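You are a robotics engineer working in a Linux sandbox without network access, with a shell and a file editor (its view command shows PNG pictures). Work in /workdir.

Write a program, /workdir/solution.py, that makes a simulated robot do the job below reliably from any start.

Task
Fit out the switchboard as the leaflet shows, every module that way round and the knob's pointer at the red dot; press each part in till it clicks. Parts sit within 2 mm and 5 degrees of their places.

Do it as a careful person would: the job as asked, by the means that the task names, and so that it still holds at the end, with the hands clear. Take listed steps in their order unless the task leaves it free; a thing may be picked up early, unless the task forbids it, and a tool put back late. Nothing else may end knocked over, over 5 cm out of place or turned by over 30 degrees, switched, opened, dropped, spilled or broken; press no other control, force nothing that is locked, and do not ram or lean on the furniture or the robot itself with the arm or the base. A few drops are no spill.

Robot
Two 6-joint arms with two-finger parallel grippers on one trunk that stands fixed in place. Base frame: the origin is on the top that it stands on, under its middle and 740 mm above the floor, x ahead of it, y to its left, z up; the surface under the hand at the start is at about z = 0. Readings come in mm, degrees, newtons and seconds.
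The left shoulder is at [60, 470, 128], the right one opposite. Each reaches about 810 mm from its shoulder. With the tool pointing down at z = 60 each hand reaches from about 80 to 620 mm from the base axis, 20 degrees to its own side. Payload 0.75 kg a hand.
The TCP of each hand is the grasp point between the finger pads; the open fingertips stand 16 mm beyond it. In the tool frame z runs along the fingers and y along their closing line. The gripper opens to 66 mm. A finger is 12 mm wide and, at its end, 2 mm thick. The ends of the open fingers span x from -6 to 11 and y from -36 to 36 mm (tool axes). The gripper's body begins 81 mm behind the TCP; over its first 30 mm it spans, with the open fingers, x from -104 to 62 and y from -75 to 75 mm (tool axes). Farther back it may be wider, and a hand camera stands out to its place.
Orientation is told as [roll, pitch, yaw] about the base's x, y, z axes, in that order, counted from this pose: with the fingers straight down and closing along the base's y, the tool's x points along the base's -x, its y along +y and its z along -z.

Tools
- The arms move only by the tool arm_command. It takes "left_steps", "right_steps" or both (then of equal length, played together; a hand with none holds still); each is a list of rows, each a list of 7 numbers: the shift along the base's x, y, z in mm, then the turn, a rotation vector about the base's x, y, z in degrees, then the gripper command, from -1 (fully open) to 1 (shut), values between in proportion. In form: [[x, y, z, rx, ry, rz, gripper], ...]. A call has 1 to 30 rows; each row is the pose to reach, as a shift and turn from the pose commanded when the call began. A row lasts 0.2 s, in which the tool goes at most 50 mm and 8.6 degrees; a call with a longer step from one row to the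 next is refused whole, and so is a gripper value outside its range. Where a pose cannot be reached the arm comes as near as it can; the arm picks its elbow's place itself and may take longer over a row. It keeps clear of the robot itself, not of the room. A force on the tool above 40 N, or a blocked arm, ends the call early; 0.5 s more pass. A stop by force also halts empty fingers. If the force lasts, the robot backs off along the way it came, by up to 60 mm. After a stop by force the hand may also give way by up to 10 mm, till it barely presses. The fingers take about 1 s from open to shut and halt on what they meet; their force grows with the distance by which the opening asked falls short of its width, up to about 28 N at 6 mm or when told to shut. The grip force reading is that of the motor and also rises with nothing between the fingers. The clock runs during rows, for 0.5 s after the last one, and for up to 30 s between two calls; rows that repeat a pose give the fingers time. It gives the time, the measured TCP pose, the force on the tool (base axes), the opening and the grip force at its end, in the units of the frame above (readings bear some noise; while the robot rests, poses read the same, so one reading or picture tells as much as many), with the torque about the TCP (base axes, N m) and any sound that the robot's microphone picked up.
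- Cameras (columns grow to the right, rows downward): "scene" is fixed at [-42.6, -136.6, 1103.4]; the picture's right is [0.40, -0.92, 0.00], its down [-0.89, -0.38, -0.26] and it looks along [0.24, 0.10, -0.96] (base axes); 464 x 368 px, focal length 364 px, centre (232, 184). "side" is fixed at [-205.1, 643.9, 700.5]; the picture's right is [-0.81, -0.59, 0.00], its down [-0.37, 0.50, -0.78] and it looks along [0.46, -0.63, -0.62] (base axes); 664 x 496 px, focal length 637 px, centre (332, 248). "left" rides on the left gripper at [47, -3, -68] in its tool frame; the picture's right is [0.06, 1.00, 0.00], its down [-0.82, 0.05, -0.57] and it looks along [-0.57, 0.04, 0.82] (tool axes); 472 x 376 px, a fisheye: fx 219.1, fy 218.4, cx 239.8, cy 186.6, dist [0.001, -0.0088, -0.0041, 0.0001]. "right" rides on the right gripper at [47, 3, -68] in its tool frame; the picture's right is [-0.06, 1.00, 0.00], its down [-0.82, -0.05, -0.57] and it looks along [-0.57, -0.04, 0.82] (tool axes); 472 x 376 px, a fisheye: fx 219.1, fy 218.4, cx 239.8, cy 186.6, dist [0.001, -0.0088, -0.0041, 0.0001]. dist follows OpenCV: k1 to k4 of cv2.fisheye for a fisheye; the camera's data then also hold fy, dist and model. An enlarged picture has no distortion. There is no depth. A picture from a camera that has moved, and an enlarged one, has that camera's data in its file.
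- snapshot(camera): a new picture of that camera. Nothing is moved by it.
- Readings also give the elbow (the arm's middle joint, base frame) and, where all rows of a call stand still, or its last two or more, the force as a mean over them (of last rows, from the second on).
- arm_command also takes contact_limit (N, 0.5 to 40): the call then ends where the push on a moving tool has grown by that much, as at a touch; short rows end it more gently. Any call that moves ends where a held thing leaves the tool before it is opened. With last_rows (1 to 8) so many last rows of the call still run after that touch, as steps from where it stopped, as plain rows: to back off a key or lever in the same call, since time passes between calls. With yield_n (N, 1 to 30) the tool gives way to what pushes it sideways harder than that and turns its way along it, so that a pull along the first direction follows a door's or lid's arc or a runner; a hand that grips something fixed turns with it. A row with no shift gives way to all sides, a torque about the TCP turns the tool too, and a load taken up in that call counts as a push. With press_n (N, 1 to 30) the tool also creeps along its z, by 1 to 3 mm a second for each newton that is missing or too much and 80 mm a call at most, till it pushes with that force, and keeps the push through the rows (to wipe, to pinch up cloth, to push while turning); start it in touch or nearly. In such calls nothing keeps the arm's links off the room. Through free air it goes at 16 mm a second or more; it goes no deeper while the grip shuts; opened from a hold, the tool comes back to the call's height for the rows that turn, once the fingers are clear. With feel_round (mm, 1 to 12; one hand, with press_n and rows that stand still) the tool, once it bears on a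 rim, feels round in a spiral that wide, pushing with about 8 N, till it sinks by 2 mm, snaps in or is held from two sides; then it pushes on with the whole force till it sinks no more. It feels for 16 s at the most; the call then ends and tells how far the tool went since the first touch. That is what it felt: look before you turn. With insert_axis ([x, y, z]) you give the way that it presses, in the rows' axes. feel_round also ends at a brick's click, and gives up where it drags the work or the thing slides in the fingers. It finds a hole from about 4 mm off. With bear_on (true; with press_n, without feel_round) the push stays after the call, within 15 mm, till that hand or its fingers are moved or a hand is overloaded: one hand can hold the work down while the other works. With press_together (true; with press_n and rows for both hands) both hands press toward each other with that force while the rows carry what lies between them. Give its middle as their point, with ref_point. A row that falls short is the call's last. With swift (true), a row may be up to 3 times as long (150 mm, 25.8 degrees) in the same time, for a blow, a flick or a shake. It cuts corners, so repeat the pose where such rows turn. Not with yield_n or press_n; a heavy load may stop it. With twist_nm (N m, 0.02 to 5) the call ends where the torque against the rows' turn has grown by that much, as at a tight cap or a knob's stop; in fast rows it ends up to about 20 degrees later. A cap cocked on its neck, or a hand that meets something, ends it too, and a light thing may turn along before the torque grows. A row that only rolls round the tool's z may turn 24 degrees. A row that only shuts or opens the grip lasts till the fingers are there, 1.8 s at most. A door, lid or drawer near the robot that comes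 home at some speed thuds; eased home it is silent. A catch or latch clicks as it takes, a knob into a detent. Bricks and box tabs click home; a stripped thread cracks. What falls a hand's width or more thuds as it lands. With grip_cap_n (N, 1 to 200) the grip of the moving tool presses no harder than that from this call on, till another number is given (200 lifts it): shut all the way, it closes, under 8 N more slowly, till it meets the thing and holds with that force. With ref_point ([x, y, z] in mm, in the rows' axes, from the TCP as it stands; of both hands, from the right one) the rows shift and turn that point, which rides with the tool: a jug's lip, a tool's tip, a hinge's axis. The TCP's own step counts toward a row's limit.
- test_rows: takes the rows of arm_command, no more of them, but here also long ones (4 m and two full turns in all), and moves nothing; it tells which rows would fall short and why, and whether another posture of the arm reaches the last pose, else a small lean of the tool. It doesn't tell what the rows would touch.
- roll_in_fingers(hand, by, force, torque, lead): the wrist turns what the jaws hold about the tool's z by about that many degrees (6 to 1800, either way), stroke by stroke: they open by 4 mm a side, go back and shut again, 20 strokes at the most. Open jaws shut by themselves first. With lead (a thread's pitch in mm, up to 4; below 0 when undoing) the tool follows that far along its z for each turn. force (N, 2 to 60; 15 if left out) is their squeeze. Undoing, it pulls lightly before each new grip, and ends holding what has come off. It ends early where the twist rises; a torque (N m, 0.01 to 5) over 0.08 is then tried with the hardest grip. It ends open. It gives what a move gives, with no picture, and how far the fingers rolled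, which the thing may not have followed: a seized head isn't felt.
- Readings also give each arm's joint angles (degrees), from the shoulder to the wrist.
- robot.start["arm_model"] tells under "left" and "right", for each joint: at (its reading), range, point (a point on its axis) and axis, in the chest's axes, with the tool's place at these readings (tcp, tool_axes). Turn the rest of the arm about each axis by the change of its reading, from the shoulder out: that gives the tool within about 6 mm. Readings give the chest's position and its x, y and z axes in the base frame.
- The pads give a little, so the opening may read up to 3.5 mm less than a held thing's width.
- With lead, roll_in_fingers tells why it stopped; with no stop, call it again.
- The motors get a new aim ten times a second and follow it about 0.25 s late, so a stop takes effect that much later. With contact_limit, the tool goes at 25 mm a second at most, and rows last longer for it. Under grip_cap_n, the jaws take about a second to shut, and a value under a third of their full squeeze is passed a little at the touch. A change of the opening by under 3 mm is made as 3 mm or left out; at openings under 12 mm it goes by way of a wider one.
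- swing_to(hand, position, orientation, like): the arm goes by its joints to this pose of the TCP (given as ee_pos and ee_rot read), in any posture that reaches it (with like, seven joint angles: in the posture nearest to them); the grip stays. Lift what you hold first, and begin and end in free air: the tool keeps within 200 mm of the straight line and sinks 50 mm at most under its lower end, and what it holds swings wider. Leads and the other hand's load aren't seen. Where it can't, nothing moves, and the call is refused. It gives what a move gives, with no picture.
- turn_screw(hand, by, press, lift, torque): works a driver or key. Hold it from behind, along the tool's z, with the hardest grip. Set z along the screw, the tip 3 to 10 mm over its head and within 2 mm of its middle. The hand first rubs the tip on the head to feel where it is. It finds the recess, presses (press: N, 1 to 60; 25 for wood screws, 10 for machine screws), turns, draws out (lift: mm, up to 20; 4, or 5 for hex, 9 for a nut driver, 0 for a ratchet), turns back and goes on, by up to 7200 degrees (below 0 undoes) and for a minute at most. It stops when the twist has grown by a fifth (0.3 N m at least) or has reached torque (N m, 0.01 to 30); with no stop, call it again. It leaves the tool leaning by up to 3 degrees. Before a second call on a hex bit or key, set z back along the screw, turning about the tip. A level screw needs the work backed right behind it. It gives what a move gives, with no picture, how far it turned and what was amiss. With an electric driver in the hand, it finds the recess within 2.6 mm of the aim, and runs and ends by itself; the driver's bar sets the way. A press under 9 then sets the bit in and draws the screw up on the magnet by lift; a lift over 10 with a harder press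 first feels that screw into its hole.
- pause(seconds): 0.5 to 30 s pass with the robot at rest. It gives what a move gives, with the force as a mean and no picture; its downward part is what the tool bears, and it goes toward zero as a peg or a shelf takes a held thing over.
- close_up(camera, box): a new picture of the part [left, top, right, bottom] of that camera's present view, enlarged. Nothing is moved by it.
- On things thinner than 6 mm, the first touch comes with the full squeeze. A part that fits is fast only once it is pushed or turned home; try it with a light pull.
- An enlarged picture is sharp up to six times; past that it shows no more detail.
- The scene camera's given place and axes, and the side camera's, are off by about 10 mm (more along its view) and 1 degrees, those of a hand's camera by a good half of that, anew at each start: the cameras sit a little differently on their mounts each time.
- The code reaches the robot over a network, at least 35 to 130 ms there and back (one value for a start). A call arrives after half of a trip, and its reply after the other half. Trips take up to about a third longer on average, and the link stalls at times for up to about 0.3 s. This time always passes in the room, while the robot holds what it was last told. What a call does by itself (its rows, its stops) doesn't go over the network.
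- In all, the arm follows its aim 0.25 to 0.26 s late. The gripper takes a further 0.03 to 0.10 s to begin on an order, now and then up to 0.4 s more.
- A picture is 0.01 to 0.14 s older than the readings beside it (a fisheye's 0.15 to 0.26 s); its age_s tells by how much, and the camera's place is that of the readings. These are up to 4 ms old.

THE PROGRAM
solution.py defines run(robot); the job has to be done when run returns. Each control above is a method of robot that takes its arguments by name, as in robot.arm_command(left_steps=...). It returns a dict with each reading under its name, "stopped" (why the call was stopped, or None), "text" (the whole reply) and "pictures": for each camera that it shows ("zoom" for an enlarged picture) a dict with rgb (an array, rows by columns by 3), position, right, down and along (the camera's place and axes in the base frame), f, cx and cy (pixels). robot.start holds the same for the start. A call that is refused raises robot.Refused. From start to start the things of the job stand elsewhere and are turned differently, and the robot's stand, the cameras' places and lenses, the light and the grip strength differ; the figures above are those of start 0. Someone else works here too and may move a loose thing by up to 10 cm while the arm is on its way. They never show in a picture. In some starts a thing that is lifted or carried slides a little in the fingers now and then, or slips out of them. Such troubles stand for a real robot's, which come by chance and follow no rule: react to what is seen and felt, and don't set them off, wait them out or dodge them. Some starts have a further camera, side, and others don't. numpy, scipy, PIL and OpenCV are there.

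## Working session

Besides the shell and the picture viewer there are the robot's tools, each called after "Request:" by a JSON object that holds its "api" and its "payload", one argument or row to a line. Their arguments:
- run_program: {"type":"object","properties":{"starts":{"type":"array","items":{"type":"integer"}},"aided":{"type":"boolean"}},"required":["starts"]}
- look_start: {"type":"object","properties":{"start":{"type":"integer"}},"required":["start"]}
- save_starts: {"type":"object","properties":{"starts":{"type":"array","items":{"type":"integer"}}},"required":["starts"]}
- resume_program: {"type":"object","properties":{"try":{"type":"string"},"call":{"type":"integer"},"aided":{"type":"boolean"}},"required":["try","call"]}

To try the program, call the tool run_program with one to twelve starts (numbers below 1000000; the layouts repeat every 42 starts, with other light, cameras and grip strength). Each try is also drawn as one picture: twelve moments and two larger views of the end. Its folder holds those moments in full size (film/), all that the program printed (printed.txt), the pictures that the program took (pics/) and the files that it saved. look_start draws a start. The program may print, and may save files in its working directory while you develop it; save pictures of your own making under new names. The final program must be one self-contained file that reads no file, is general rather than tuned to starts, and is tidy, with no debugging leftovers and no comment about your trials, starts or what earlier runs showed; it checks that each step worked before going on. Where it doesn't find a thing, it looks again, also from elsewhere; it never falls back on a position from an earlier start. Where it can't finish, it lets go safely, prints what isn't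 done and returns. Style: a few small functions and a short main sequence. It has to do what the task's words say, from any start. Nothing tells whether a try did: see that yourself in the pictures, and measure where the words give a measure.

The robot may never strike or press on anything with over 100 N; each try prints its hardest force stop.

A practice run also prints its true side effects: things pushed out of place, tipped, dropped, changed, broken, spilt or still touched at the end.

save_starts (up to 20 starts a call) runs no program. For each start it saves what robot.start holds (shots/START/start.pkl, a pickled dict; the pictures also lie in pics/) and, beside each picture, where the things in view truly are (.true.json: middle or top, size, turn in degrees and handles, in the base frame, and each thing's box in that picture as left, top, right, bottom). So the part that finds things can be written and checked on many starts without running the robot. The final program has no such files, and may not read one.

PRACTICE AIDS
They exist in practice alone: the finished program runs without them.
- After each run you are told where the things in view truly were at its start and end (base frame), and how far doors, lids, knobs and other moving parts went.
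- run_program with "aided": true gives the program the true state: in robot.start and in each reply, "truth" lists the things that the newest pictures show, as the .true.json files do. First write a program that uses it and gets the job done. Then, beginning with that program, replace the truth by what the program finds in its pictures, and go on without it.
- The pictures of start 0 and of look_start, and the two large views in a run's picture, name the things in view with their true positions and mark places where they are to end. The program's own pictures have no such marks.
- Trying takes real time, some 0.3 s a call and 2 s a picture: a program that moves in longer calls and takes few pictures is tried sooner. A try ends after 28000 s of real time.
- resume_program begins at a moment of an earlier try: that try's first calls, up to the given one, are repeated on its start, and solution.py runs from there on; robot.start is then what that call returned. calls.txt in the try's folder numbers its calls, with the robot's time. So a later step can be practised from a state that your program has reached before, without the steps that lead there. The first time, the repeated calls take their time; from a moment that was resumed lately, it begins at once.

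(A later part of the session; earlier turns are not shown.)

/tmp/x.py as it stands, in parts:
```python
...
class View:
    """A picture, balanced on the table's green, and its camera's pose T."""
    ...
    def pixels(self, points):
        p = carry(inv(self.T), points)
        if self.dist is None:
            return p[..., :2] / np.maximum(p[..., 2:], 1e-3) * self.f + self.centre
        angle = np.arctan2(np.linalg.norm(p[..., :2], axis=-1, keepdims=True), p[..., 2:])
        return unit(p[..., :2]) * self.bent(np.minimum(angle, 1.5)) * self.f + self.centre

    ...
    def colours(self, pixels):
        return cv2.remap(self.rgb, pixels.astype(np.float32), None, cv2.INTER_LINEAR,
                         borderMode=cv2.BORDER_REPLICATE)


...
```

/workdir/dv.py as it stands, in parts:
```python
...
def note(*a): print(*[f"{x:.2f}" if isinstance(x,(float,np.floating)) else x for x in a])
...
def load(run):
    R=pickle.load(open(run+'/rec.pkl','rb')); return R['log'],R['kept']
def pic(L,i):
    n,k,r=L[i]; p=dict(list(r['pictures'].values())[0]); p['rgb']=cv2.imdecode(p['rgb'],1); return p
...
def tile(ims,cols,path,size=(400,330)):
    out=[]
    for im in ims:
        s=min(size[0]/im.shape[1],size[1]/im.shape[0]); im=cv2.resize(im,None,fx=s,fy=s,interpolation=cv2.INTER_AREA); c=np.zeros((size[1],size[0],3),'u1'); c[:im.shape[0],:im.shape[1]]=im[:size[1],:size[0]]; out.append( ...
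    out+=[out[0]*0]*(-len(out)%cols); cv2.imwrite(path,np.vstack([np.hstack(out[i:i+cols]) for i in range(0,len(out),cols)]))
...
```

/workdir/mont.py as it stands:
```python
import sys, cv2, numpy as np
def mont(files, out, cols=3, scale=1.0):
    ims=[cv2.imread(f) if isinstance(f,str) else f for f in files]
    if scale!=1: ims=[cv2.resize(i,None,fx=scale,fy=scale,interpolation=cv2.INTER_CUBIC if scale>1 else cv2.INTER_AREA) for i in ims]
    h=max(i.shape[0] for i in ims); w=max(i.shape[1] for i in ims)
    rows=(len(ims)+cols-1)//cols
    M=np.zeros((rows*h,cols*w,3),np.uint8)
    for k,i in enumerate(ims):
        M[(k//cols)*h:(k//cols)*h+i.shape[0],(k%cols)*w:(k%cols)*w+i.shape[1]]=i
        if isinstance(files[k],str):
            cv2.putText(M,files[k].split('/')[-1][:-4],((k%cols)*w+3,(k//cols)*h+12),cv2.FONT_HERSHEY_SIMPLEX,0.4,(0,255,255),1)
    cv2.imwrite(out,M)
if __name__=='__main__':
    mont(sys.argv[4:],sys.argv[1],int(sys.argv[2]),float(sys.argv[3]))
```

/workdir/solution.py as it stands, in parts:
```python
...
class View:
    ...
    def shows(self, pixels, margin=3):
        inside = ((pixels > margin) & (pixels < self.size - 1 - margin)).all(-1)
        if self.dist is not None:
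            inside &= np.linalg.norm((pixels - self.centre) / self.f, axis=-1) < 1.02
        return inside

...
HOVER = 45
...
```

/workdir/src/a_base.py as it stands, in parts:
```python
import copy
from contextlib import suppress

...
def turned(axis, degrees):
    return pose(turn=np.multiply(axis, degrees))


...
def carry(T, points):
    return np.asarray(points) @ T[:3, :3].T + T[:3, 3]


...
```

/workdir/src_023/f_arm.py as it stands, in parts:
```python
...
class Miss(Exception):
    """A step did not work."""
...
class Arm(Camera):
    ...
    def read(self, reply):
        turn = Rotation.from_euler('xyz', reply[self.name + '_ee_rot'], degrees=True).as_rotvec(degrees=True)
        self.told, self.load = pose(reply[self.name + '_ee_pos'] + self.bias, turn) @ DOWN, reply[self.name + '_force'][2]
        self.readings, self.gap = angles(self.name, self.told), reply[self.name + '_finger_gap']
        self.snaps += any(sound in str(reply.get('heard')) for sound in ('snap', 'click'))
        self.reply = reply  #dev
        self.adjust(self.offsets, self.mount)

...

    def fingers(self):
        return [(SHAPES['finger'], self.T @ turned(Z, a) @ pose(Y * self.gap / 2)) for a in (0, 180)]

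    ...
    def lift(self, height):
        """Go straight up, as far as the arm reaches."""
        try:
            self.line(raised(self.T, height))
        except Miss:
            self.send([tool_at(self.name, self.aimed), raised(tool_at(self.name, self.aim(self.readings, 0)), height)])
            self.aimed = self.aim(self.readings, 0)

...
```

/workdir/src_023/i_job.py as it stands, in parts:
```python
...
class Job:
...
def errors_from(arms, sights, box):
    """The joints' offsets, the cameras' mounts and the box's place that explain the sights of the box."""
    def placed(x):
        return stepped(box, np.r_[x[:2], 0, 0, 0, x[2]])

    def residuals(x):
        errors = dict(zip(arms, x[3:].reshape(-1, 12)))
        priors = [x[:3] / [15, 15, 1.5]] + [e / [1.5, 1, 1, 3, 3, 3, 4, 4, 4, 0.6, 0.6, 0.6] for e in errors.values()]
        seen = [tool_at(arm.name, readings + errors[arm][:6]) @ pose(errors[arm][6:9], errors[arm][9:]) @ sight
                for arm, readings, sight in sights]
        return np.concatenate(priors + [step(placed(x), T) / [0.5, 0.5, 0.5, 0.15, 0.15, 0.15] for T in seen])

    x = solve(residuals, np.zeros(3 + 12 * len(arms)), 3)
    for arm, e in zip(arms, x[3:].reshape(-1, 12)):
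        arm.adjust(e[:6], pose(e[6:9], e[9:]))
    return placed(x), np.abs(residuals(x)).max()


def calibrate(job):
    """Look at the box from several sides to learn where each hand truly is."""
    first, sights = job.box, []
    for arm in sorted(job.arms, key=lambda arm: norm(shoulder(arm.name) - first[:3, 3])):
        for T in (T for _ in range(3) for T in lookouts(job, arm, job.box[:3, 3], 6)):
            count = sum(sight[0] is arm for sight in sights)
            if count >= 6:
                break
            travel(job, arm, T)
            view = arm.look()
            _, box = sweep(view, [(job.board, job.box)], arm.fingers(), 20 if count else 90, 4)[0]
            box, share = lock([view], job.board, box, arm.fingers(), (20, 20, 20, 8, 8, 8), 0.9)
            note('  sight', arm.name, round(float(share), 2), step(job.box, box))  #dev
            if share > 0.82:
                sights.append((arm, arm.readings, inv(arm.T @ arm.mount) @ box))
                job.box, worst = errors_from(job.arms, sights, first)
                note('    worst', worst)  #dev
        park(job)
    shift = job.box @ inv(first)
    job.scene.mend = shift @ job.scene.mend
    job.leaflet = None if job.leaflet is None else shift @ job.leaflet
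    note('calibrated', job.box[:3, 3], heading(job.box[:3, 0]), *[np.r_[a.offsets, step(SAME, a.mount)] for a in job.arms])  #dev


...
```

```bash
cd /workdir; cat src/j_*.py; cat rec.py
```

```text
# ---------------------------------------------------------------- handling a part

def inspect(job, arm, part):
    """Make sure of a part and its neighbours in the hand's newest picture."""
    kind, T, share = identify(job, arm, part)
    note('  inspect', kind, round(float(share), 2), step(part.T, T))  #dev
    keep(what='inspect', kind=kind, T=T, share=share, cam=arm.wide.T, tool=arm.T, gap=arm.gap, side=arm.name)  #dev
    if share < 0.55:
        job.forget(part)
        raise Miss('it is not where it was')
    part.kind, part.T, part.sure, wanted = kind, T, True, part.kind
    job.parts = [p for p in job.parts if p is part or norm(p.middle - part.middle) > 15]
    look_round(job, arm, part.middle, 60, part)
    if kind != wanted or part not in job.parts:
        raise Miss('it is another part')


def approach(job, part, place):
    """Hover over a part so that it can be taken; gives the first move of its route."""
    looker = None
    for count in range(12):
        try:
            arm, grasp, width, stop = route(job, part, job.box @ place)
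        except Miss:
            looker = None if looker else visit(job, part.middle)
            if not looker:
                raise
        else:
            T, arm.opening = part.T @ grasp, opening_for(width)
            if arm is looker and (apart(arm.T, raised(T, HOVER)) < [25, 12]).all():
                if arm.reaches(arm.straight(T)):
                    return arm, grasp, width, stop
                note('   refused grasp')  #dev
                job.failed += [T, T]
                continue
            job.failed += [job.goal] * (count > 2)
            park(job, arm)
            travel(job, arm, raised(T, HOVER))
            arm.look()
            looker = arm
        inspect(job, looker, part)
    raise Miss('no way to take it')


def descend(arm, T, height):
    """Bring the open hand down to the pose T, the last stretch with care; once more if it ends beside it."""
    aim = T
    for tolerance in (2.4, 2.8, 3.5):
        arm.line(raised(aim, height + 6))
        arm.line(raised(aim, height))
        if not arm.line(aim, contact_limit=18):
            raise Miss('the hand met something on the way down')
        note('  down', step(T, arm.T))  #dev
        if apart(arm.T, T)[0] < tolerance:
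            return
        aim = pose(np.clip(0.6 * step(arm.T, T)[:3], -2, 2)) @ aim
    raise Miss('the hand does not get down to it')


def take(job, part, place):
    """Pick a part up; gives the arm and, if it can't go straight to its place, where to stand it."""
    part.tries += 1
    arm, grasp, width, stop = approach(job, part, place)
    T = job.goal = part.T @ grasp
    top = carry(part.T, part.shape.corners)[:, 2].max() - carry(T, 16 * Z)[2]
    descend(arm, T, min(HOVER - 14, top + 4))
    arm.grip(0)
    note('  gap', arm.gap, width)  #dev
    if abs(arm.gap + 1 - width) > 3.5:
        arm.grip(opening_for(width))
        raise Miss('it is not gripped well')
    arm.part, arm.hold, arm.width, part.tries = part, inv(arm.T) @ part.T, arm.gap, 0
    job.parts.remove(part)
    job.bare |= np.uint8(norm(GRID - part.T[:2, 3]) < 45 * (part.kind != 'frame'))
    arm.lift(HOVER)
    return arm, stop


def check_hold(job, arm):
    """See how the part sits in the fingers; False if that can't be made out."""
    shape, spread = arm.part.shape, (3, 3, 3, 1, 1, 5) if arm.part.kind == 'knob' else (3, 3, 3, 5, 5, 5)
    if arm.gap < arm.width - 8:
        raise Miss('it has slipped out')
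    view, was, others = arm.look(), arm.T @ arm.hold, job.in_view(arm.part)
    if arm.part.kind != 'frame':
        view = arm.zoom(carry(was, shape.corners), 8)
    T, share = lock([view], shape, was, others, spread, 0.75, 5, (14, 8, 5, 3, 3))
    if share < 0.6:
        note('  poor hold', share)  #dev
        slid, better = lock([view], shape, was, others, (10, 10, 10, 25, 25, 25), 0.75, 25)
        T, share = (slid, better) if better > share + 0.05 else (T, share)
    note('  hold', round(float(share), 2), step(arm.hold, inv(arm.T) @ T))  #dev
    keep(what='hold', kind=arm.part.kind, T=T, share=share, cam=arm.wide.T, tool=arm.T, gap=arm.gap, side=arm.name)  #dev
    if share < 0.4:
        return False
    arm.hold, arm.part.T = inv(arm.T) @ T, T
    if (apart(was, T) > [10, 12]).any():
        raise Miss('it has slid in the fingers')
    return True


def check_box(job, arm):
    """Find the box in the hand's newest picture."""
    others = arm.fingers() + [(p.shape, p.T) for p in job.parts + [arm.part] if p]
    box, share = lock([arm.wide], job.board, job.box, others, (3, 3, 3, 1, 1, 1), 0.8, 5, (8, 5, 3, 3))
    note('  box', round(float(share), 2), step(job.box, box))  #dev
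    keep(what='box', T=box, share=share, cam=arm.wide.T, tool=arm.T, gap=arm.gap, side=arm.name)  #dev
    if share < 0.55:
        raise Miss('the box is not where it was')
    job.box = levelled(box)
    return box


def let_go(job, arm):
    arm.part.T = arm.T @ arm.hold
    job.parts.append(arm.part)
    job.last, arm.part = arm.part, None
    arm.grip(opening_for(arm.width + 1))


def put_down(job, arm, T):
    """Stand the part on the table."""
    travel(job, arm, raised(T @ inv(arm.hold), HOVER))
    check_hold(job, arm)
    tool = T @ inv(arm.hold)
    look_round(job, arm, T[:3, 3], 50)
    if job.ground(6)[cells(carry(T, arm.part.shape.rims[:, :3]))].any() or not arm.reaches(arm.straight(tool)):
        raise Miss('the spot will not do')
    arm.line(raised(tool, HOVER - 8))
    if arm.line(raised(tool, 4), contact_limit=20):
        arm.line(raised(tool, -2))
    elif arm.T[2, 3] > tool[2, 3] + 14:
        raise Miss('the spot is taken')
    note('  put', step(tool, arm.T), arm.reply[arm.name + '_force'])  #dev
    let_go(job, arm)
    job.last.T = T
    arm.lift(HOVER)


def line_up(job, arm, place, entry):
    """Bring the part by sight to just over its place; gives the pose of that place."""
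    foot = arm.part.shape.corners * [1, 1, 0]
    for k, gap in enumerate((16, 10, 6, 4, 2.5, *(12, 7, 4, 2.5) * 3)):
        if not check_hold(job, arm):
            raise Miss('it is not seen in the hand')
        goal = check_box(job, arm) @ place
        off = carry(inv(goal) @ arm.part.T, foot) - foot
        aside, askew = norm(off[:, :2]).max(), abs(step(goal, arm.part.T)[5])
        note('  off', step(SAME, inv(goal) @ arm.part.T), aside.round(2))  #dev
        if off[:, 2].max() < entry + 8 and aside < 0.6 + 0.12 * max(k, 3) and askew < 2:
            return goal
        height = gap if gap >= 12 else min(gap, off[:, 2].min() - entry - 1)
        arm.line(raised(goal @ inv(arm.hold), entry + height))
    raise Miss('it is not lined up')


def insert(job, arm, place):
    """Lower the part into its place until it is guided there; gives the pose of that place."""
    entry = dict(knob=11.4, frame=9.5).get(arm.part.kind, BODY)
    travel(job, arm, raised(job.box @ place @ inv(arm.hold), HOVER))
    for _ in range(3):
        goal = line_up(job, arm, place, entry)
        tool = goal @ inv(arm.hold)
        height = arm.T[2, 3] - tool[2, 3]
        for push in (0, 2, 2):
            arm.line(raised(tool, max(min(height, entry) - 7, entry - 15, 0)), push=push)
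            note('  in', step(SAME, inv(goal) @ arm.T @ arm.hold), arm.reply[arm.name + '_force'], arm.snaps)  #dev
            before, height = height, arm.T[2, 3] - tool[2, 3]
            if height < max(entry - 9, 2.5) or height > before - 1.5:
                break
        if height < entry - 5:
            return goal
        arm.line(raised(tool, entry + 22))
    raise Miss('it does not go in')


def bear_down(arm, tool, snaps, most):
    """Push down toward a tool pose, harder and harder, until something snaps."""
    for push in range(4, 62, 4):
        free = arm.line(raised(tool, max(-1, arm.T[2, 3] - tool[2, 3] - 4)), push=push)
        note('  press', push, step(tool, arm.T)[[0, 1, 2, 5]], arm.reply[arm.name + '_force'], arm.snaps - snaps)  #dev
        if arm.snaps > snaps or arm.load > most or not free or arm.T[2, 3] < tool[2, 3] - 4:
            return


def press(arm, kind, spot, snaps, most):
    """Press on a part with the fingertips."""
    opening, top = dict(regulator=(20, FACE), knob=(0, 17), frame=(51.5, 8)).get(kind, (0, FACE + 1))
    slant = np.degrees(np.arcsin(np.clip((inv(spot) @ arm.T)[0, 2], -1, 1)))
    facing = min((spot @ turned(Y, -slant) @ turned(Z, a) @ DOWN for a in (0, 180)), key=lambda T: apart(T, arm.T)[1])
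    tool = (arm.T if kind == 'knob' else facing).copy()
    tool[:3, 3] = carry(spot, top * Z) - 16 * tool[:3, 2]
    arm.lift(max(1, tool[2, 3] + 26 - arm.T[2, 3]))
    arm.grip(opening)
    for height in (18, 12):
        arm.line(raised(tool, height))
    bear_down(arm, tool, snaps, most)


def misplaced(job, arm, part, place):
    """Draw the hand back; how far its camera sees a part from its place, in mm and degrees."""
    arm.lift(30)
    arm.grip(66)
    view, shape, share = arm.look(), part.shape, 0
    with suppress(Miss):
        box = check_box(job, arm)
        goal, others = box @ place, arm.fingers() + [(job.board, box)]
        if part.kind != 'frame':
            view = arm.zoom(carry(goal, shape.corners), 8)
        T, share = lock([view], shape, goal, others, (2, 2, 5, 4, 4, 4), 0.75, 6, (14, 8, 5, 3, 3))
        note('  seated', round(float(share), 2), step(SAME, inv(goal) @ T))  #dev
        keep(what='seated', kind=part.kind, T=T, goal=goal, share=share, cam=arm.wide.T, tool=arm.T, gap=arm.gap, side=arm.name)  #dev
    if share < 0.4:
        return np.full(2, np.inf)
    part.T = job.box @ inv(box) @ T
    return apart(goal, T)


def press_home(job, arm, place):
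    """Put the held part in and press on its middle, then on its ends, until it snaps."""
    part, snaps = arm.part, arm.snaps
    goal = insert(job, arm, place)
    if part.kind == 'knob':  # it spins freely, so it is pushed on while the fingers still hold it
        bear_down(arm, goal @ inv(arm.hold), snaps, 34)
        arm.line(arm.T)
    let_go(job, arm)
    aside = dict(frame=70 * X, knob=0 * X, regulator=0 * X).get(part.kind, 12 * Y)
    for shift, most in ((0, 34), (1, 34), (-1, 34), (0, 45)):
        if arm.snaps == snaps:
            press(arm, part.kind, goal @ pose(shift * aside), snaps, most)
        off = misplaced(job, arm, part, place)
        if arm.snaps > snaps or (off > 12).any():
            break
        goal = job.box @ place
    if arm.snaps == snaps and (off > [2, 5]).any():
        raise Miss('it is not in its place')
    if arm.snaps == snaps or off[0] > 5:
        print('Not sure that it is home:', part.kind)
    note('FITTED', part.kind, arm.snaps - snaps, arm.reply['time'])  #dev


def set_pointer(job, arm, knob, place):
    """Turn the fitted knob until its pointer is seen at the red dot."""
    for _ in range(4):
        goal = job.box @ place
        twist = step(goal, knob.T)[5]
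        if abs(twist) < 2:
            return
        note('  pointer', twist)  #dev
        arm.grip(opening_for(arm.width))
        with suppress(Miss):
            descend(arm, goal @ inv(arm.hold), 18)
            arm.grip(0)
            arm.line(goal @ turned(Z, -twist - 0.6 * np.sign(twist)) @ inv(goal) @ arm.T)
        arm.grip(opening_for(arm.width))
        knob.T = goal
        misplaced(job, arm, knob, place)
    print('Not sure that the pointer is at the red dot')


def mount(job, arm, place):
    """Fit the held part; from then on it belongs to the board."""
    part = arm.part
    press_home(job, arm, place)
    if part.kind == 'knob':
        set_pointer(job, arm, part, place)
    job.parts.remove(part)
    job.board = Shape(*job.board.pieces, *[p.moved(place) for p in part.shape.pieces])


# ---------------------------------------------------------------- the job

def choose(job, kind):
    """The part of a kind to take next: any on the box, else the least tried, the last put down, the one on that side."""
    for part in [p for p in job.parts if p.tries > 1 and not p.sure]:
        job.forget(part)
    if not any(p.kind == kind for p in job.parts):
        search(job, kind)
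    places = [(job.box @ place)[1, 3] for other, place in job.todo if other == kind]
    return min((p for p in job.parts if p.kind == kind),
               key=lambda p: (p.middle[2] < 32, p.tries // 2, p is not job.last, p.middle[1] * (np.mean(places) - places[0])))


def empty_hands(job):
    for arm in job.arms:
        if arm.part:
            put_down(job, arm, any_stop(job, arm))


def advance(job):
    """Make one move toward having the next part at its place; True once it is there."""
    kind, place = job.todo[0]
    empty_hands(job)
    arm, stop = take(job, choose(job, kind), place)
    if stop is None:
        mount(job, arm, place)
    else:
        put_down(job, arm, stop)
    return stop is None


def get_clear(job):
    """Lift the hands out of the work and park them."""
    for arm in job.arms:
        if arm.part:
            arm.grip(0)
        if arm.part and arm.gap < arm.width - 8:
            arm.part = None
            arm.grip(66)
        if arm.T[2, 3] < 120:
            arm.lift(40)
    park(job)


def look_anew(job):
    get_clear(job)
    refind_box(job)
    if len(job.failed) % 6 == 0:
        job.parts = []
    survey(job)
    survey_box(job, job.todo[0][0])


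def set_up(job):
    get_clear(job)
    find_box(job)
    calibrate(job)
    survey(job)
    return True


def finish(job):
    get_clear(job)
    empty_hands(job)
    park(job)
    return True


def persist(job, move, mend=None):
    """Make the move until it tells that it is through, mending things after each miss; False if it never does."""
    job.failed, missed = [], False
    for _ in range(25):
        try:
            if missed and mend:
                mend(job)
            missed = False
            if move(job):
                return True
        except (Miss, job.robot.Refused) as miss:
            note('MISS', miss)  #dev
            job.failed.append(job.goal)
            missed = True
    return False


def run(robot):
    job = Job(robot)
    if persist(job, set_up):
        while job.todo and persist(job, advance, look_anew):
            job.todo.pop(0)
    persist(job, finish)
    if job.todo:
        print('Not done:', ', '.join(kind for kind, _ in job.todo))


# ---- dev only: record every call
import pickle, time, traceback
np.set_printoptions(precision=2, suppress=True, linewidth=200)
class Rec:
    def __init__(s, robot):
        s.r=robot; s.start=robot.start; s.Refused=robot.Refused; s.log=[('start',{},robot.start)]
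    def __getattr__(s, name):
        f=getattr(s.r,name)
        def call(**kw):
            r=f(**kw); r2=dict(r); r2['pictures']={k:{**p,'rgb':cv2.imencode('.png',p['rgb'])[1]} for k,p in r['pictures'].items()}; s.log.append((name,kw,r2)); return r
        return call
NOTES=[]; KEPT=[]; REC=[None]
def note(*a):
    line=f'{len(REC[0].log)-1 if REC[0] else 0:4d} '+' '.join(f'{x:.2f}' if isinstance(x,(float,np.floating)) else str(x) for x in a); NOTES.append(line)
    if not REC[0]: print(line)
def keep(**k): KEPT.append(dict(call=len(REC[0].log)-1 if REC[0] else 0,**k))
_run=run
def run(robot):
    REC[0]=r=Rec(robot); t=time.time(); c=time.process_time()
    try: _run(r)
    except Exception: NOTES.append(traceback.format_exc()); print(NOTES[-1][-600:])
    finally:
        open('notes.txt','w').write('\n'.join(NOTES)+'\n'); pickle.dump(dict(log=r.log,kept=KEPT),open('rec.pkl','wb'))
        print('real',round(time.time()-t),'cpu',round(time.process_time()-c),'fitted',sum('FITTED' in n for n in NOTES),'misses',sum('MISS' in n for n in NOTES))
```

```bash
cd /workdir; ls runs | tail -20; cat a32.py
```

```text
022_start61
022_start62
022_start63
022_start64
022_start65
022_start66
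023_start67
023_start68
023_start69
023_start70
023_start71
023_start72
023_start73
023_start74
023_start75
023_start76
023_start77
023_start78
024_start74
025_start74
from dv import *
import re
for a in sys.argv[1:]:
    run,c=a.split(':'); L,K=load('runs/'+run); lo,hi=map(int,c.split('-')); print('==',a)
    for j in range(lo,hi+1):
        n,k,r=L[j]
        if n in('snapshot','close_up'): continue
        side='left' if 'left_steps' in k else 'right'; rows=np.array(k[side+'_steps'])
        t=r['text']; m=re.search(r'(would fall short|out of reach|stopped|every row).*',t)
        print(j,n[:4],side[0],len(rows),rows[-1,:3].round(1),*( (np.round(r[side+'_ee_pos']),np.round(r[side+'_force'])) if n=='arm_command' else ()),re.sub(r'(\d+, ){3,}','..',m[0])[:150] if m else '')
```

```bash
cd /workdir; cat dv.py; ls shots | head -50 | tr '\n' ' '; ls shots/0 shots/0/pics; ls runs/023_start70
```

```text
# dev helpers: load the sources into one namespace
import glob, pickle, json, sys, time
for _f in sorted(glob.glob('/workdir/src/*.py')): exec(compile(open(_f).read(), _f, 'exec'))
from mont import mont
def note(*a): print(*[f"{x:.2f}" if isinstance(x,(float,np.floating)) else x for x in a])
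def keep(**k): pass
np.set_printoptions(precision=2, suppress=True, linewidth=170)
def draw(view, items, scale=1, others=(), img=None):
    im = np.clip(view.rgb[..., ::-1],0,255).astype('u1').copy() if img is None else img
    if img is None and scale != 1: im = cv2.resize(im, None, fx=scale, fy=scale, interpolation=cv2.INTER_CUBIC)
    for shape, T in items:
        _, p, u, n, a, b = outline(view, shape, T, list(others))
        for x in u: cv2.circle(im, tuple(np.round(((x + .5) * scale - .5)*8).astype(int)), 6, (255, 0, 255), -1, cv2.LINE_AA, 3)
    return im
KIND={'light':'light','bell':'bell','power':'power','socket':'socket','fuse':'fuse','fan':'regulator','regulator':'knob','cover':'frame','switch':'box'}
def kind_of(t): return KIND[t['name'].split()[0]]
def true_poses(t):
    k=kind_of(t); c=np.array(t['centre']); R=turned(Z,t['yaw'])
    if k=='box': return [pose([c[0],c[1],40])@R@pose((0,-11,0))]
    h=t['size'][2]/2
    if t['tilt']>45: return [pose(c)@R@turned(Y,s*t['tilt'])@pose((0,0,-h)) for s in (1,-1)]
    return [pose(c)@R@pose((0,0,-h))]
def tool_of(e):
    T=np.eye(4); T[:3,:3]=e['R']; T[:3,3]=e['p']; return T
from scipy.spatial import cKDTree
def bundle(obs, names, iters=3, reach=4, verbose=True):
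    """obs: list of dict(views, kind, T, others, sigma[, subs]); refines G[names] and the poses."""
    for it in range(iters):
        S0=build(); SS=[]
        for n in names:
            G[n]+=0.02; SS.append(build()); G[n]-=0.02
        kinds={o['kind'] for o in obs}|{k for o in obs for k,_ in o.get('subs',[])}
        maps={}
        for k in kinds:
            key=lambda r: np.c_[r[:,:3],(r[:,6:9]+r[:,9:12])*2]
            maps[k]=[S[k].rims[cKDTree(key(S[k].rims)).query(key(S0[k].rims))[1]]-S0[k].rims for S in SS]
        H=np.diag([1/25.]*len(names)); g=np.zeros(len(names)); res=[]
        for o in obs:
            subs=o.get('subs',[(o['kind'],np.eye(4))]); rows=[]
            for rep in range(2):
              rows=[]
              for i,(k,P) in enumerate(subs):
                T=o['T']@P; oth=list(o['others'])+[(S0[kk],o['T']@PP) for j,(kk,PP) in enumerate(subs) if j!=i]
                for v in o['views']:
                    idx,p,u,n,a,b=outline(v,S0[k],T,oth)
                    if 'keep' in o:
                        m=o['keep'](p); idx,p,u,n,a,b=[x[m] for x in (idx,p,u,n,a,b)]
                    if len(p)<3: continue
                    off,c=edges(v,u,n,a,b,reach)
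                    f=lambda TT,pp: ((v.pixels(carry(TT@P,pp))-u)*n).sum(1)
                    Jp=np.stack([f(stepped(o['T'],0.01*d),p)/0.01 for d in np.eye(6)],1)
                    r=S0[k].rims[idx]; outv=(p-r[:,:3])/np.maximum(r[:,12:],1e-9)
                    Js=np.stack([f(o['T'],p+m[idx,:3]+outv*m[idx,12:])/0.02 for m in maps[k]],1) if rep else np.zeros((len(p),len(names)))
                    rows.append(np.c_[Jp,Js,-off,c])
              if not rows: break
              A=np.vstack(rows); J=A[:,:-2]; r=A[:,-2]; w=A[:,-1]/(1+(r/(reach/3))**2)**2
              HH=J.T@(J*w[:,None]); gg=J.T@(w*r); HH[:6,:6]+=np.diag(np.array(o['sigma'],float)**-2)
              if 'T0' in o: gg[:6]+=step(o['T0'],o['T'])*np.array(o['sigma'],float)**-2
              o['T']=stepped(o['T'],-np.linalg.solve(HH[:6,:6],gg[:6]))
            if not rows: continue
            K=np.linalg.solve(HH[:6,:6],HH[:6,6:]); H+=HH[6:,6:]-HH[6:,:6]@K; g+=gg[6:]-K.T@gg[:6]
            res.append(np.median(np.abs(r[A[:,-1]>0.1])) if (A[:,-1]>0.1).any() else 9)
        d=-np.linalg.solve(H,g)
        for n,x in zip(names,d): G[n]+=x
        if verbose: print('res',np.round(np.median(res),3),' '.join(f'{n}={G[n]:.2f}' for n in names))
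    print('sd',' '.join(f'{n}={s:.2f}' for n,s in zip(names,np.sqrt(np.diag(np.linalg.inv(H))))))
    SHAPES.update(build())
def fingers_of(tool,gap): return [(SHAPES['finger'],tool@pose((0,gap/2,0))),(SHAPES['finger'],tool@turned(Z,180)@pose((0,gap/2,0)))]
def load(run):
    R=pickle.load(open(run+'/rec.pkl','rb')); return R['log'],R['kept']
def pic(L,i):
    n,k,r=L[i]; p=dict(list(r['pictures'].values())[0]); p['rgb']=cv2.imdecode(p['rgb'],1); return p
def views_of(L,k):
    """wide and newest view for a kept record"""
    i=k['call']; j=max(n for n in range(i+1) if L[n][0]=='snapshot')
    w=View(pic(L,j)); m=k['cam']@inv(w.T); w.T=k['cam']
    if L[i][0]=='close_up' and k['what']!='box':
        z=View(pic(L,i),w.gain); z.T=m@z.T; return w,z
    return w,w
def tile(ims,cols,path,size=(400,330)):
    out=[]
    for im in ims:
        s=min(size[0]/im.shape[1],size[1]/im.shape[0]); im=cv2.resize(im,None,fx=s,fy=s,interpolation=cv2.INTER_AREA); c=np.zeros((size[1],size[0],3),'u1'); c[:im.shape[0],:im.shape[1]]=im[:size[1],:size[0]]; out.append(c)
    out+=[out[0]*0]*(-len(out)%cols); cv2.imwrite(path,np.vstack([np.hstack(out[i:i+cols]) for i in range(0,len(out),cols)]))
class Fake:
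    def __init__(s,st): s.start=st
def state(run,call):
    L,K=load('runs/'+run); S=[s for s in pickle.load(open(f'runs/{run}/states.pkl','rb')) if s['call']==call][-1]
    job=Job(Fake(L[0][2])); job.box,job.leaflet,job.bare,job.todo=S['box'],S['leaflet'],S['bare'],S['todo']; job.parts=[Part(k,T) for k,T in S['parts']]; job.scene.mend=S['mend']
    for k,p in [(k,p) for k,ps in STEPS for p in ps]:
        if not any(np.allclose(p,q) for _,q in job.todo): job.board=Shape(*job.board.pieces,*[x.moved(p) for x in SHAPES[k].pieces])
    for a,s in zip(job.arms,S['arms']): a.q,a.T,a.offsets,a.mount,a.hold,a.gap=s['q'],s['T'],s['offsets'],s['mount'],s['hold'],s['gap']
    return job,L,K
def truth_at(L,call):
    th={}
    for n,k,r in L[:call+1]:
        if n=='start' or k.get('camera')=='scene' and n=='snapshot': th=r.get('truth') or th
    return th
0 1 10 11 12 13 14 15 16 17 18 19 2 20 21 22 23 24 25 26 27 28 29 3 30 31 32 33 34 35 36 37 38 39 4 40 41 5 6 7 8 9 shots/0:
pics
start.pkl

shots/0/pics:
000_left.json
000_left.png
000_left.true.json
000_right.json
000_right.png
000_right.true.json
000_scene.json
000_scene.png
000_scene.true.json
000_side.json
000_side.png
000_side.true.json
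calls.txt
film
film.png
notes.txt
pics
printed.txt
rec.pkl
solution.py
```

```bash
cd /workdir; cat > a36.py <<'E'
from dv import *
ims=[]
for d in sorted(glob.glob('runs/02[23]_*')):
    L,K=load(d)
    for k in K:
        if k['what']=='leaflet':
            i=k['call']; v=View(pic(L,i)); v.T=k['cam']
            T=k['T']@turned(Y,30)
            g=np.stack(np.meshgrid(np.arange(210,-210,-1.2),np.arange(297,0,-1.2)),-1)
            P=carry(T,np.dstack([0*g[...,0],g[...,0],g[...,1]]))
            ims.append(np.clip(v.colours(v.pixels(P))[...,::-1]*0.8,0,255).astype('u1')); break
print(len(ims)); tile(ims,6,'v/leaf.png',(300,215))
E
python3 a36.py
```

```text
24
```

View /workdir/v/leaf.png

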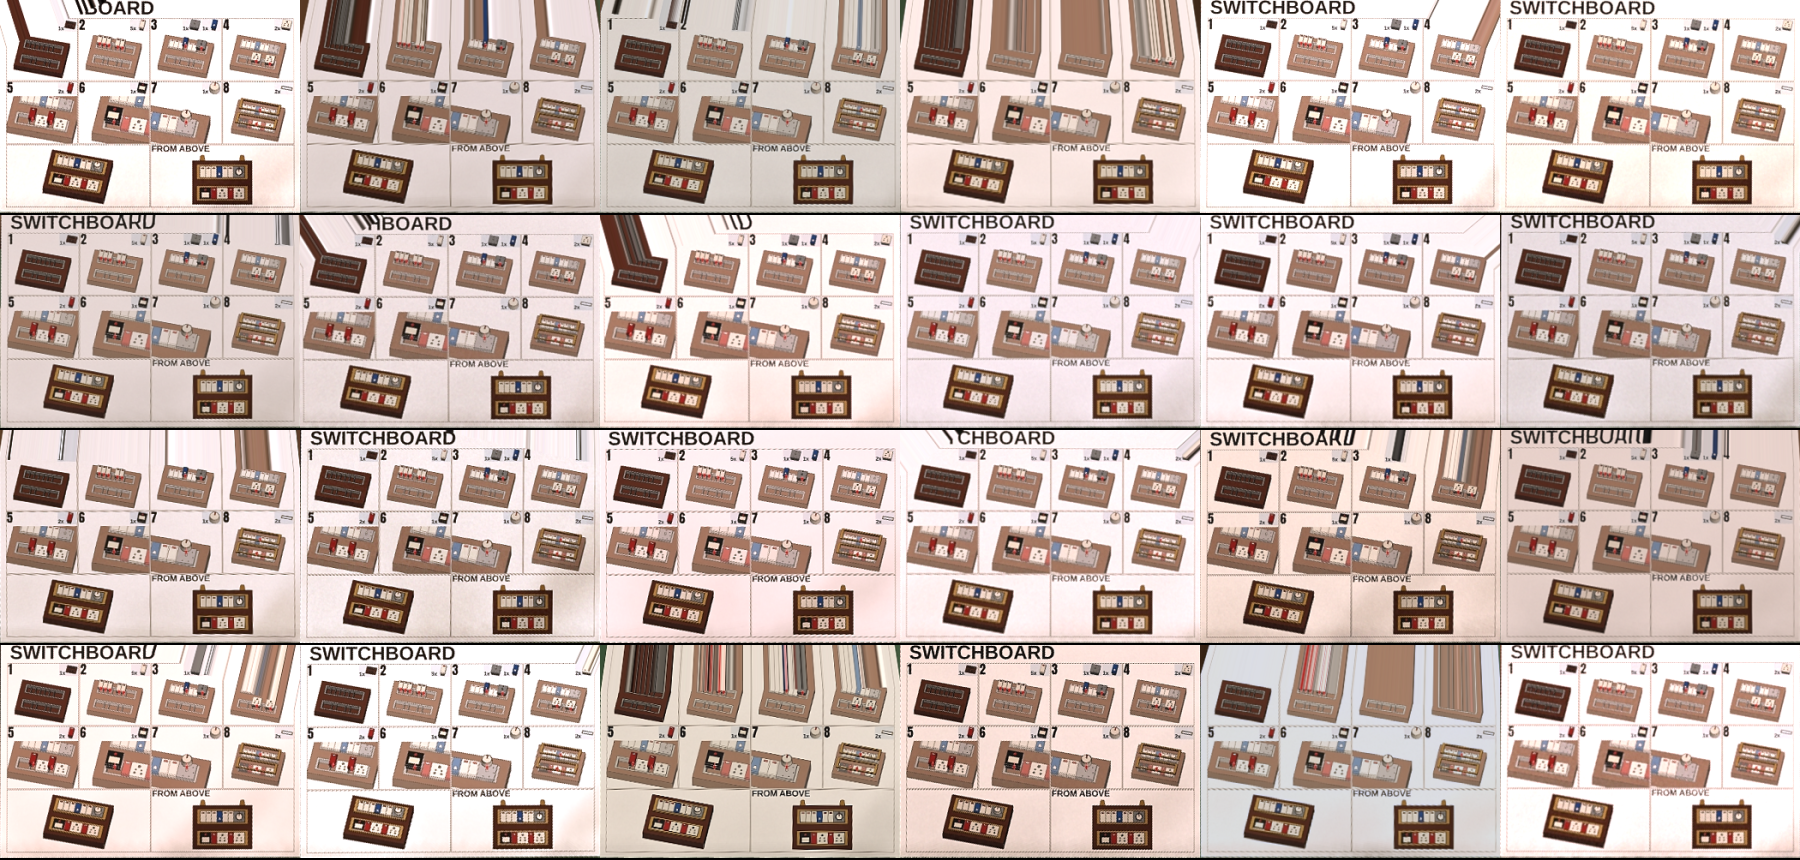

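```bash
cd /workdir; cp -r src src_025; python3 - <<'E'
import re
def sub(f,a,b,n=1):
    s=open('src/'+f).read(); assert s.count(a)==n,(f,a,s.count(a)); open('src/'+f,'w').write(s.replace(a,b))
sub('a_base.py','import copy\n','''"""Fits out the switchboard as its leaflet shows.

The parts are found by fitting their shapes to the pictures. Each is taken (and stood down and taken
anew if it lies badly), lined up over its place by the hand's camera, and pressed in till it snaps.
"""
import copy
''')
sub('f_arm.py','''    def fingers(self):''','''    def has_lost(self):
        """Whether the part that it took has slipped out."""
        return self.part is not None and self.gap < self.width - 8

    def fingers(self):''')
sub('j_handle.py','''    arm.lift(HOVER)
    return arm, stop
''','''    arm.lift(HOVER)
    if arm.has_lost():
        raise Miss('it has slipped out')
    return arm, stop
''')
sub('j_handle.py','''    if arm.gap < arm.width - 8:
        raise Miss('it has slipped out')
    view''','''    if arm.has_lost():
        raise Miss('it has slipped out')
    view''')
sub('j_handle.py','''        if arm.part and arm.gap < arm.width - 8:''','''        if arm.has_lost():''')
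sub('j_handle.py','except (Miss, job.robot.Refused) as miss:\n            note(\'MISS\', miss)  #dev','except (Miss, ValueError, cv2.error, job.robot.Refused):\n            note(\'MISS\', sys.exc_info()[1], \'\' if sys.exc_info()[0] is Miss else traceback.format_exc())  #dev')
sub('i_job.py','return placed(x), np.abs(residuals(x)).max()','return placed(x)')
sub('i_job.py','''job.box, worst = errors_from(job.arms, sights, first)
                note('    worst', worst)  #dev''','''job.box = errors_from(job.arms, sights, first)''')
E
sed -i 's/^import pickle, time, traceback/import pickle, sys, time, traceback/' rec.py; sed -i 's/^import glob, pickle, json, sys, time/import glob, pickle, json, sys, time, traceback/' dv.py
./make.sh final; python3 -m pyflakes solution.py 2>&1 | head; python3 - <<'E'
import ast,re
s=open('/workdir/solution.py').read(); t=ast.parse(s)
names=[n.name for n in ast.walk(t) if isinstance(n,(ast.FunctionDef,ast.ClassDef))]+[x.id for n in t.body if isinstance(n,ast.Assign) for x in ast.walk(n.targets[0]) if isinstance(x,ast.Name)]
print([n for n in names if len(re.findall(r'\b'+n+r'\b',s))<2])
attrs={n.attr for n in ast.walk(t) if isinstance(n,ast.Attribute) and isinstance(n.ctx,ast.Store)}-{n.attr for n in ast.walk(t) if isinstance(n,ast.Attribute) and isinstance(n.ctx,ast.Load)}
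print(attrs)
for f in ast.walk(t):
    if isinstance(f,ast.FunctionDef):
        st={n.id for n in ast.walk(f) if isinstance(n,ast.Name) and isinstance(n.ctx,ast.Store)}|{a.arg for a in f.args.args}
        ld={n.id for n in ast.walk(f) if isinstance(n,ast.Name) and isinstance(n.ctx,ast.Load)}
        if st-ld-{'_','self'}: print(f.name,st-ld)
print(max(map(len,s.split('\n'))), sum(len(l)>125 for l in s.split('\n')))
E
grep -n "note(\|keep(\|#dev\|open(" solution.py; ./make.sh dev
```

```text
1510 solution.py
python3.13: No module named pyflakes
['run']
set()
168 10
1569 solution.py
```

```bash
cd /workdir; awk 'length>120 && !/#dev/ {print FILENAME": "FNR": "length}' src/*.py | wc -l
```

```text
24
```

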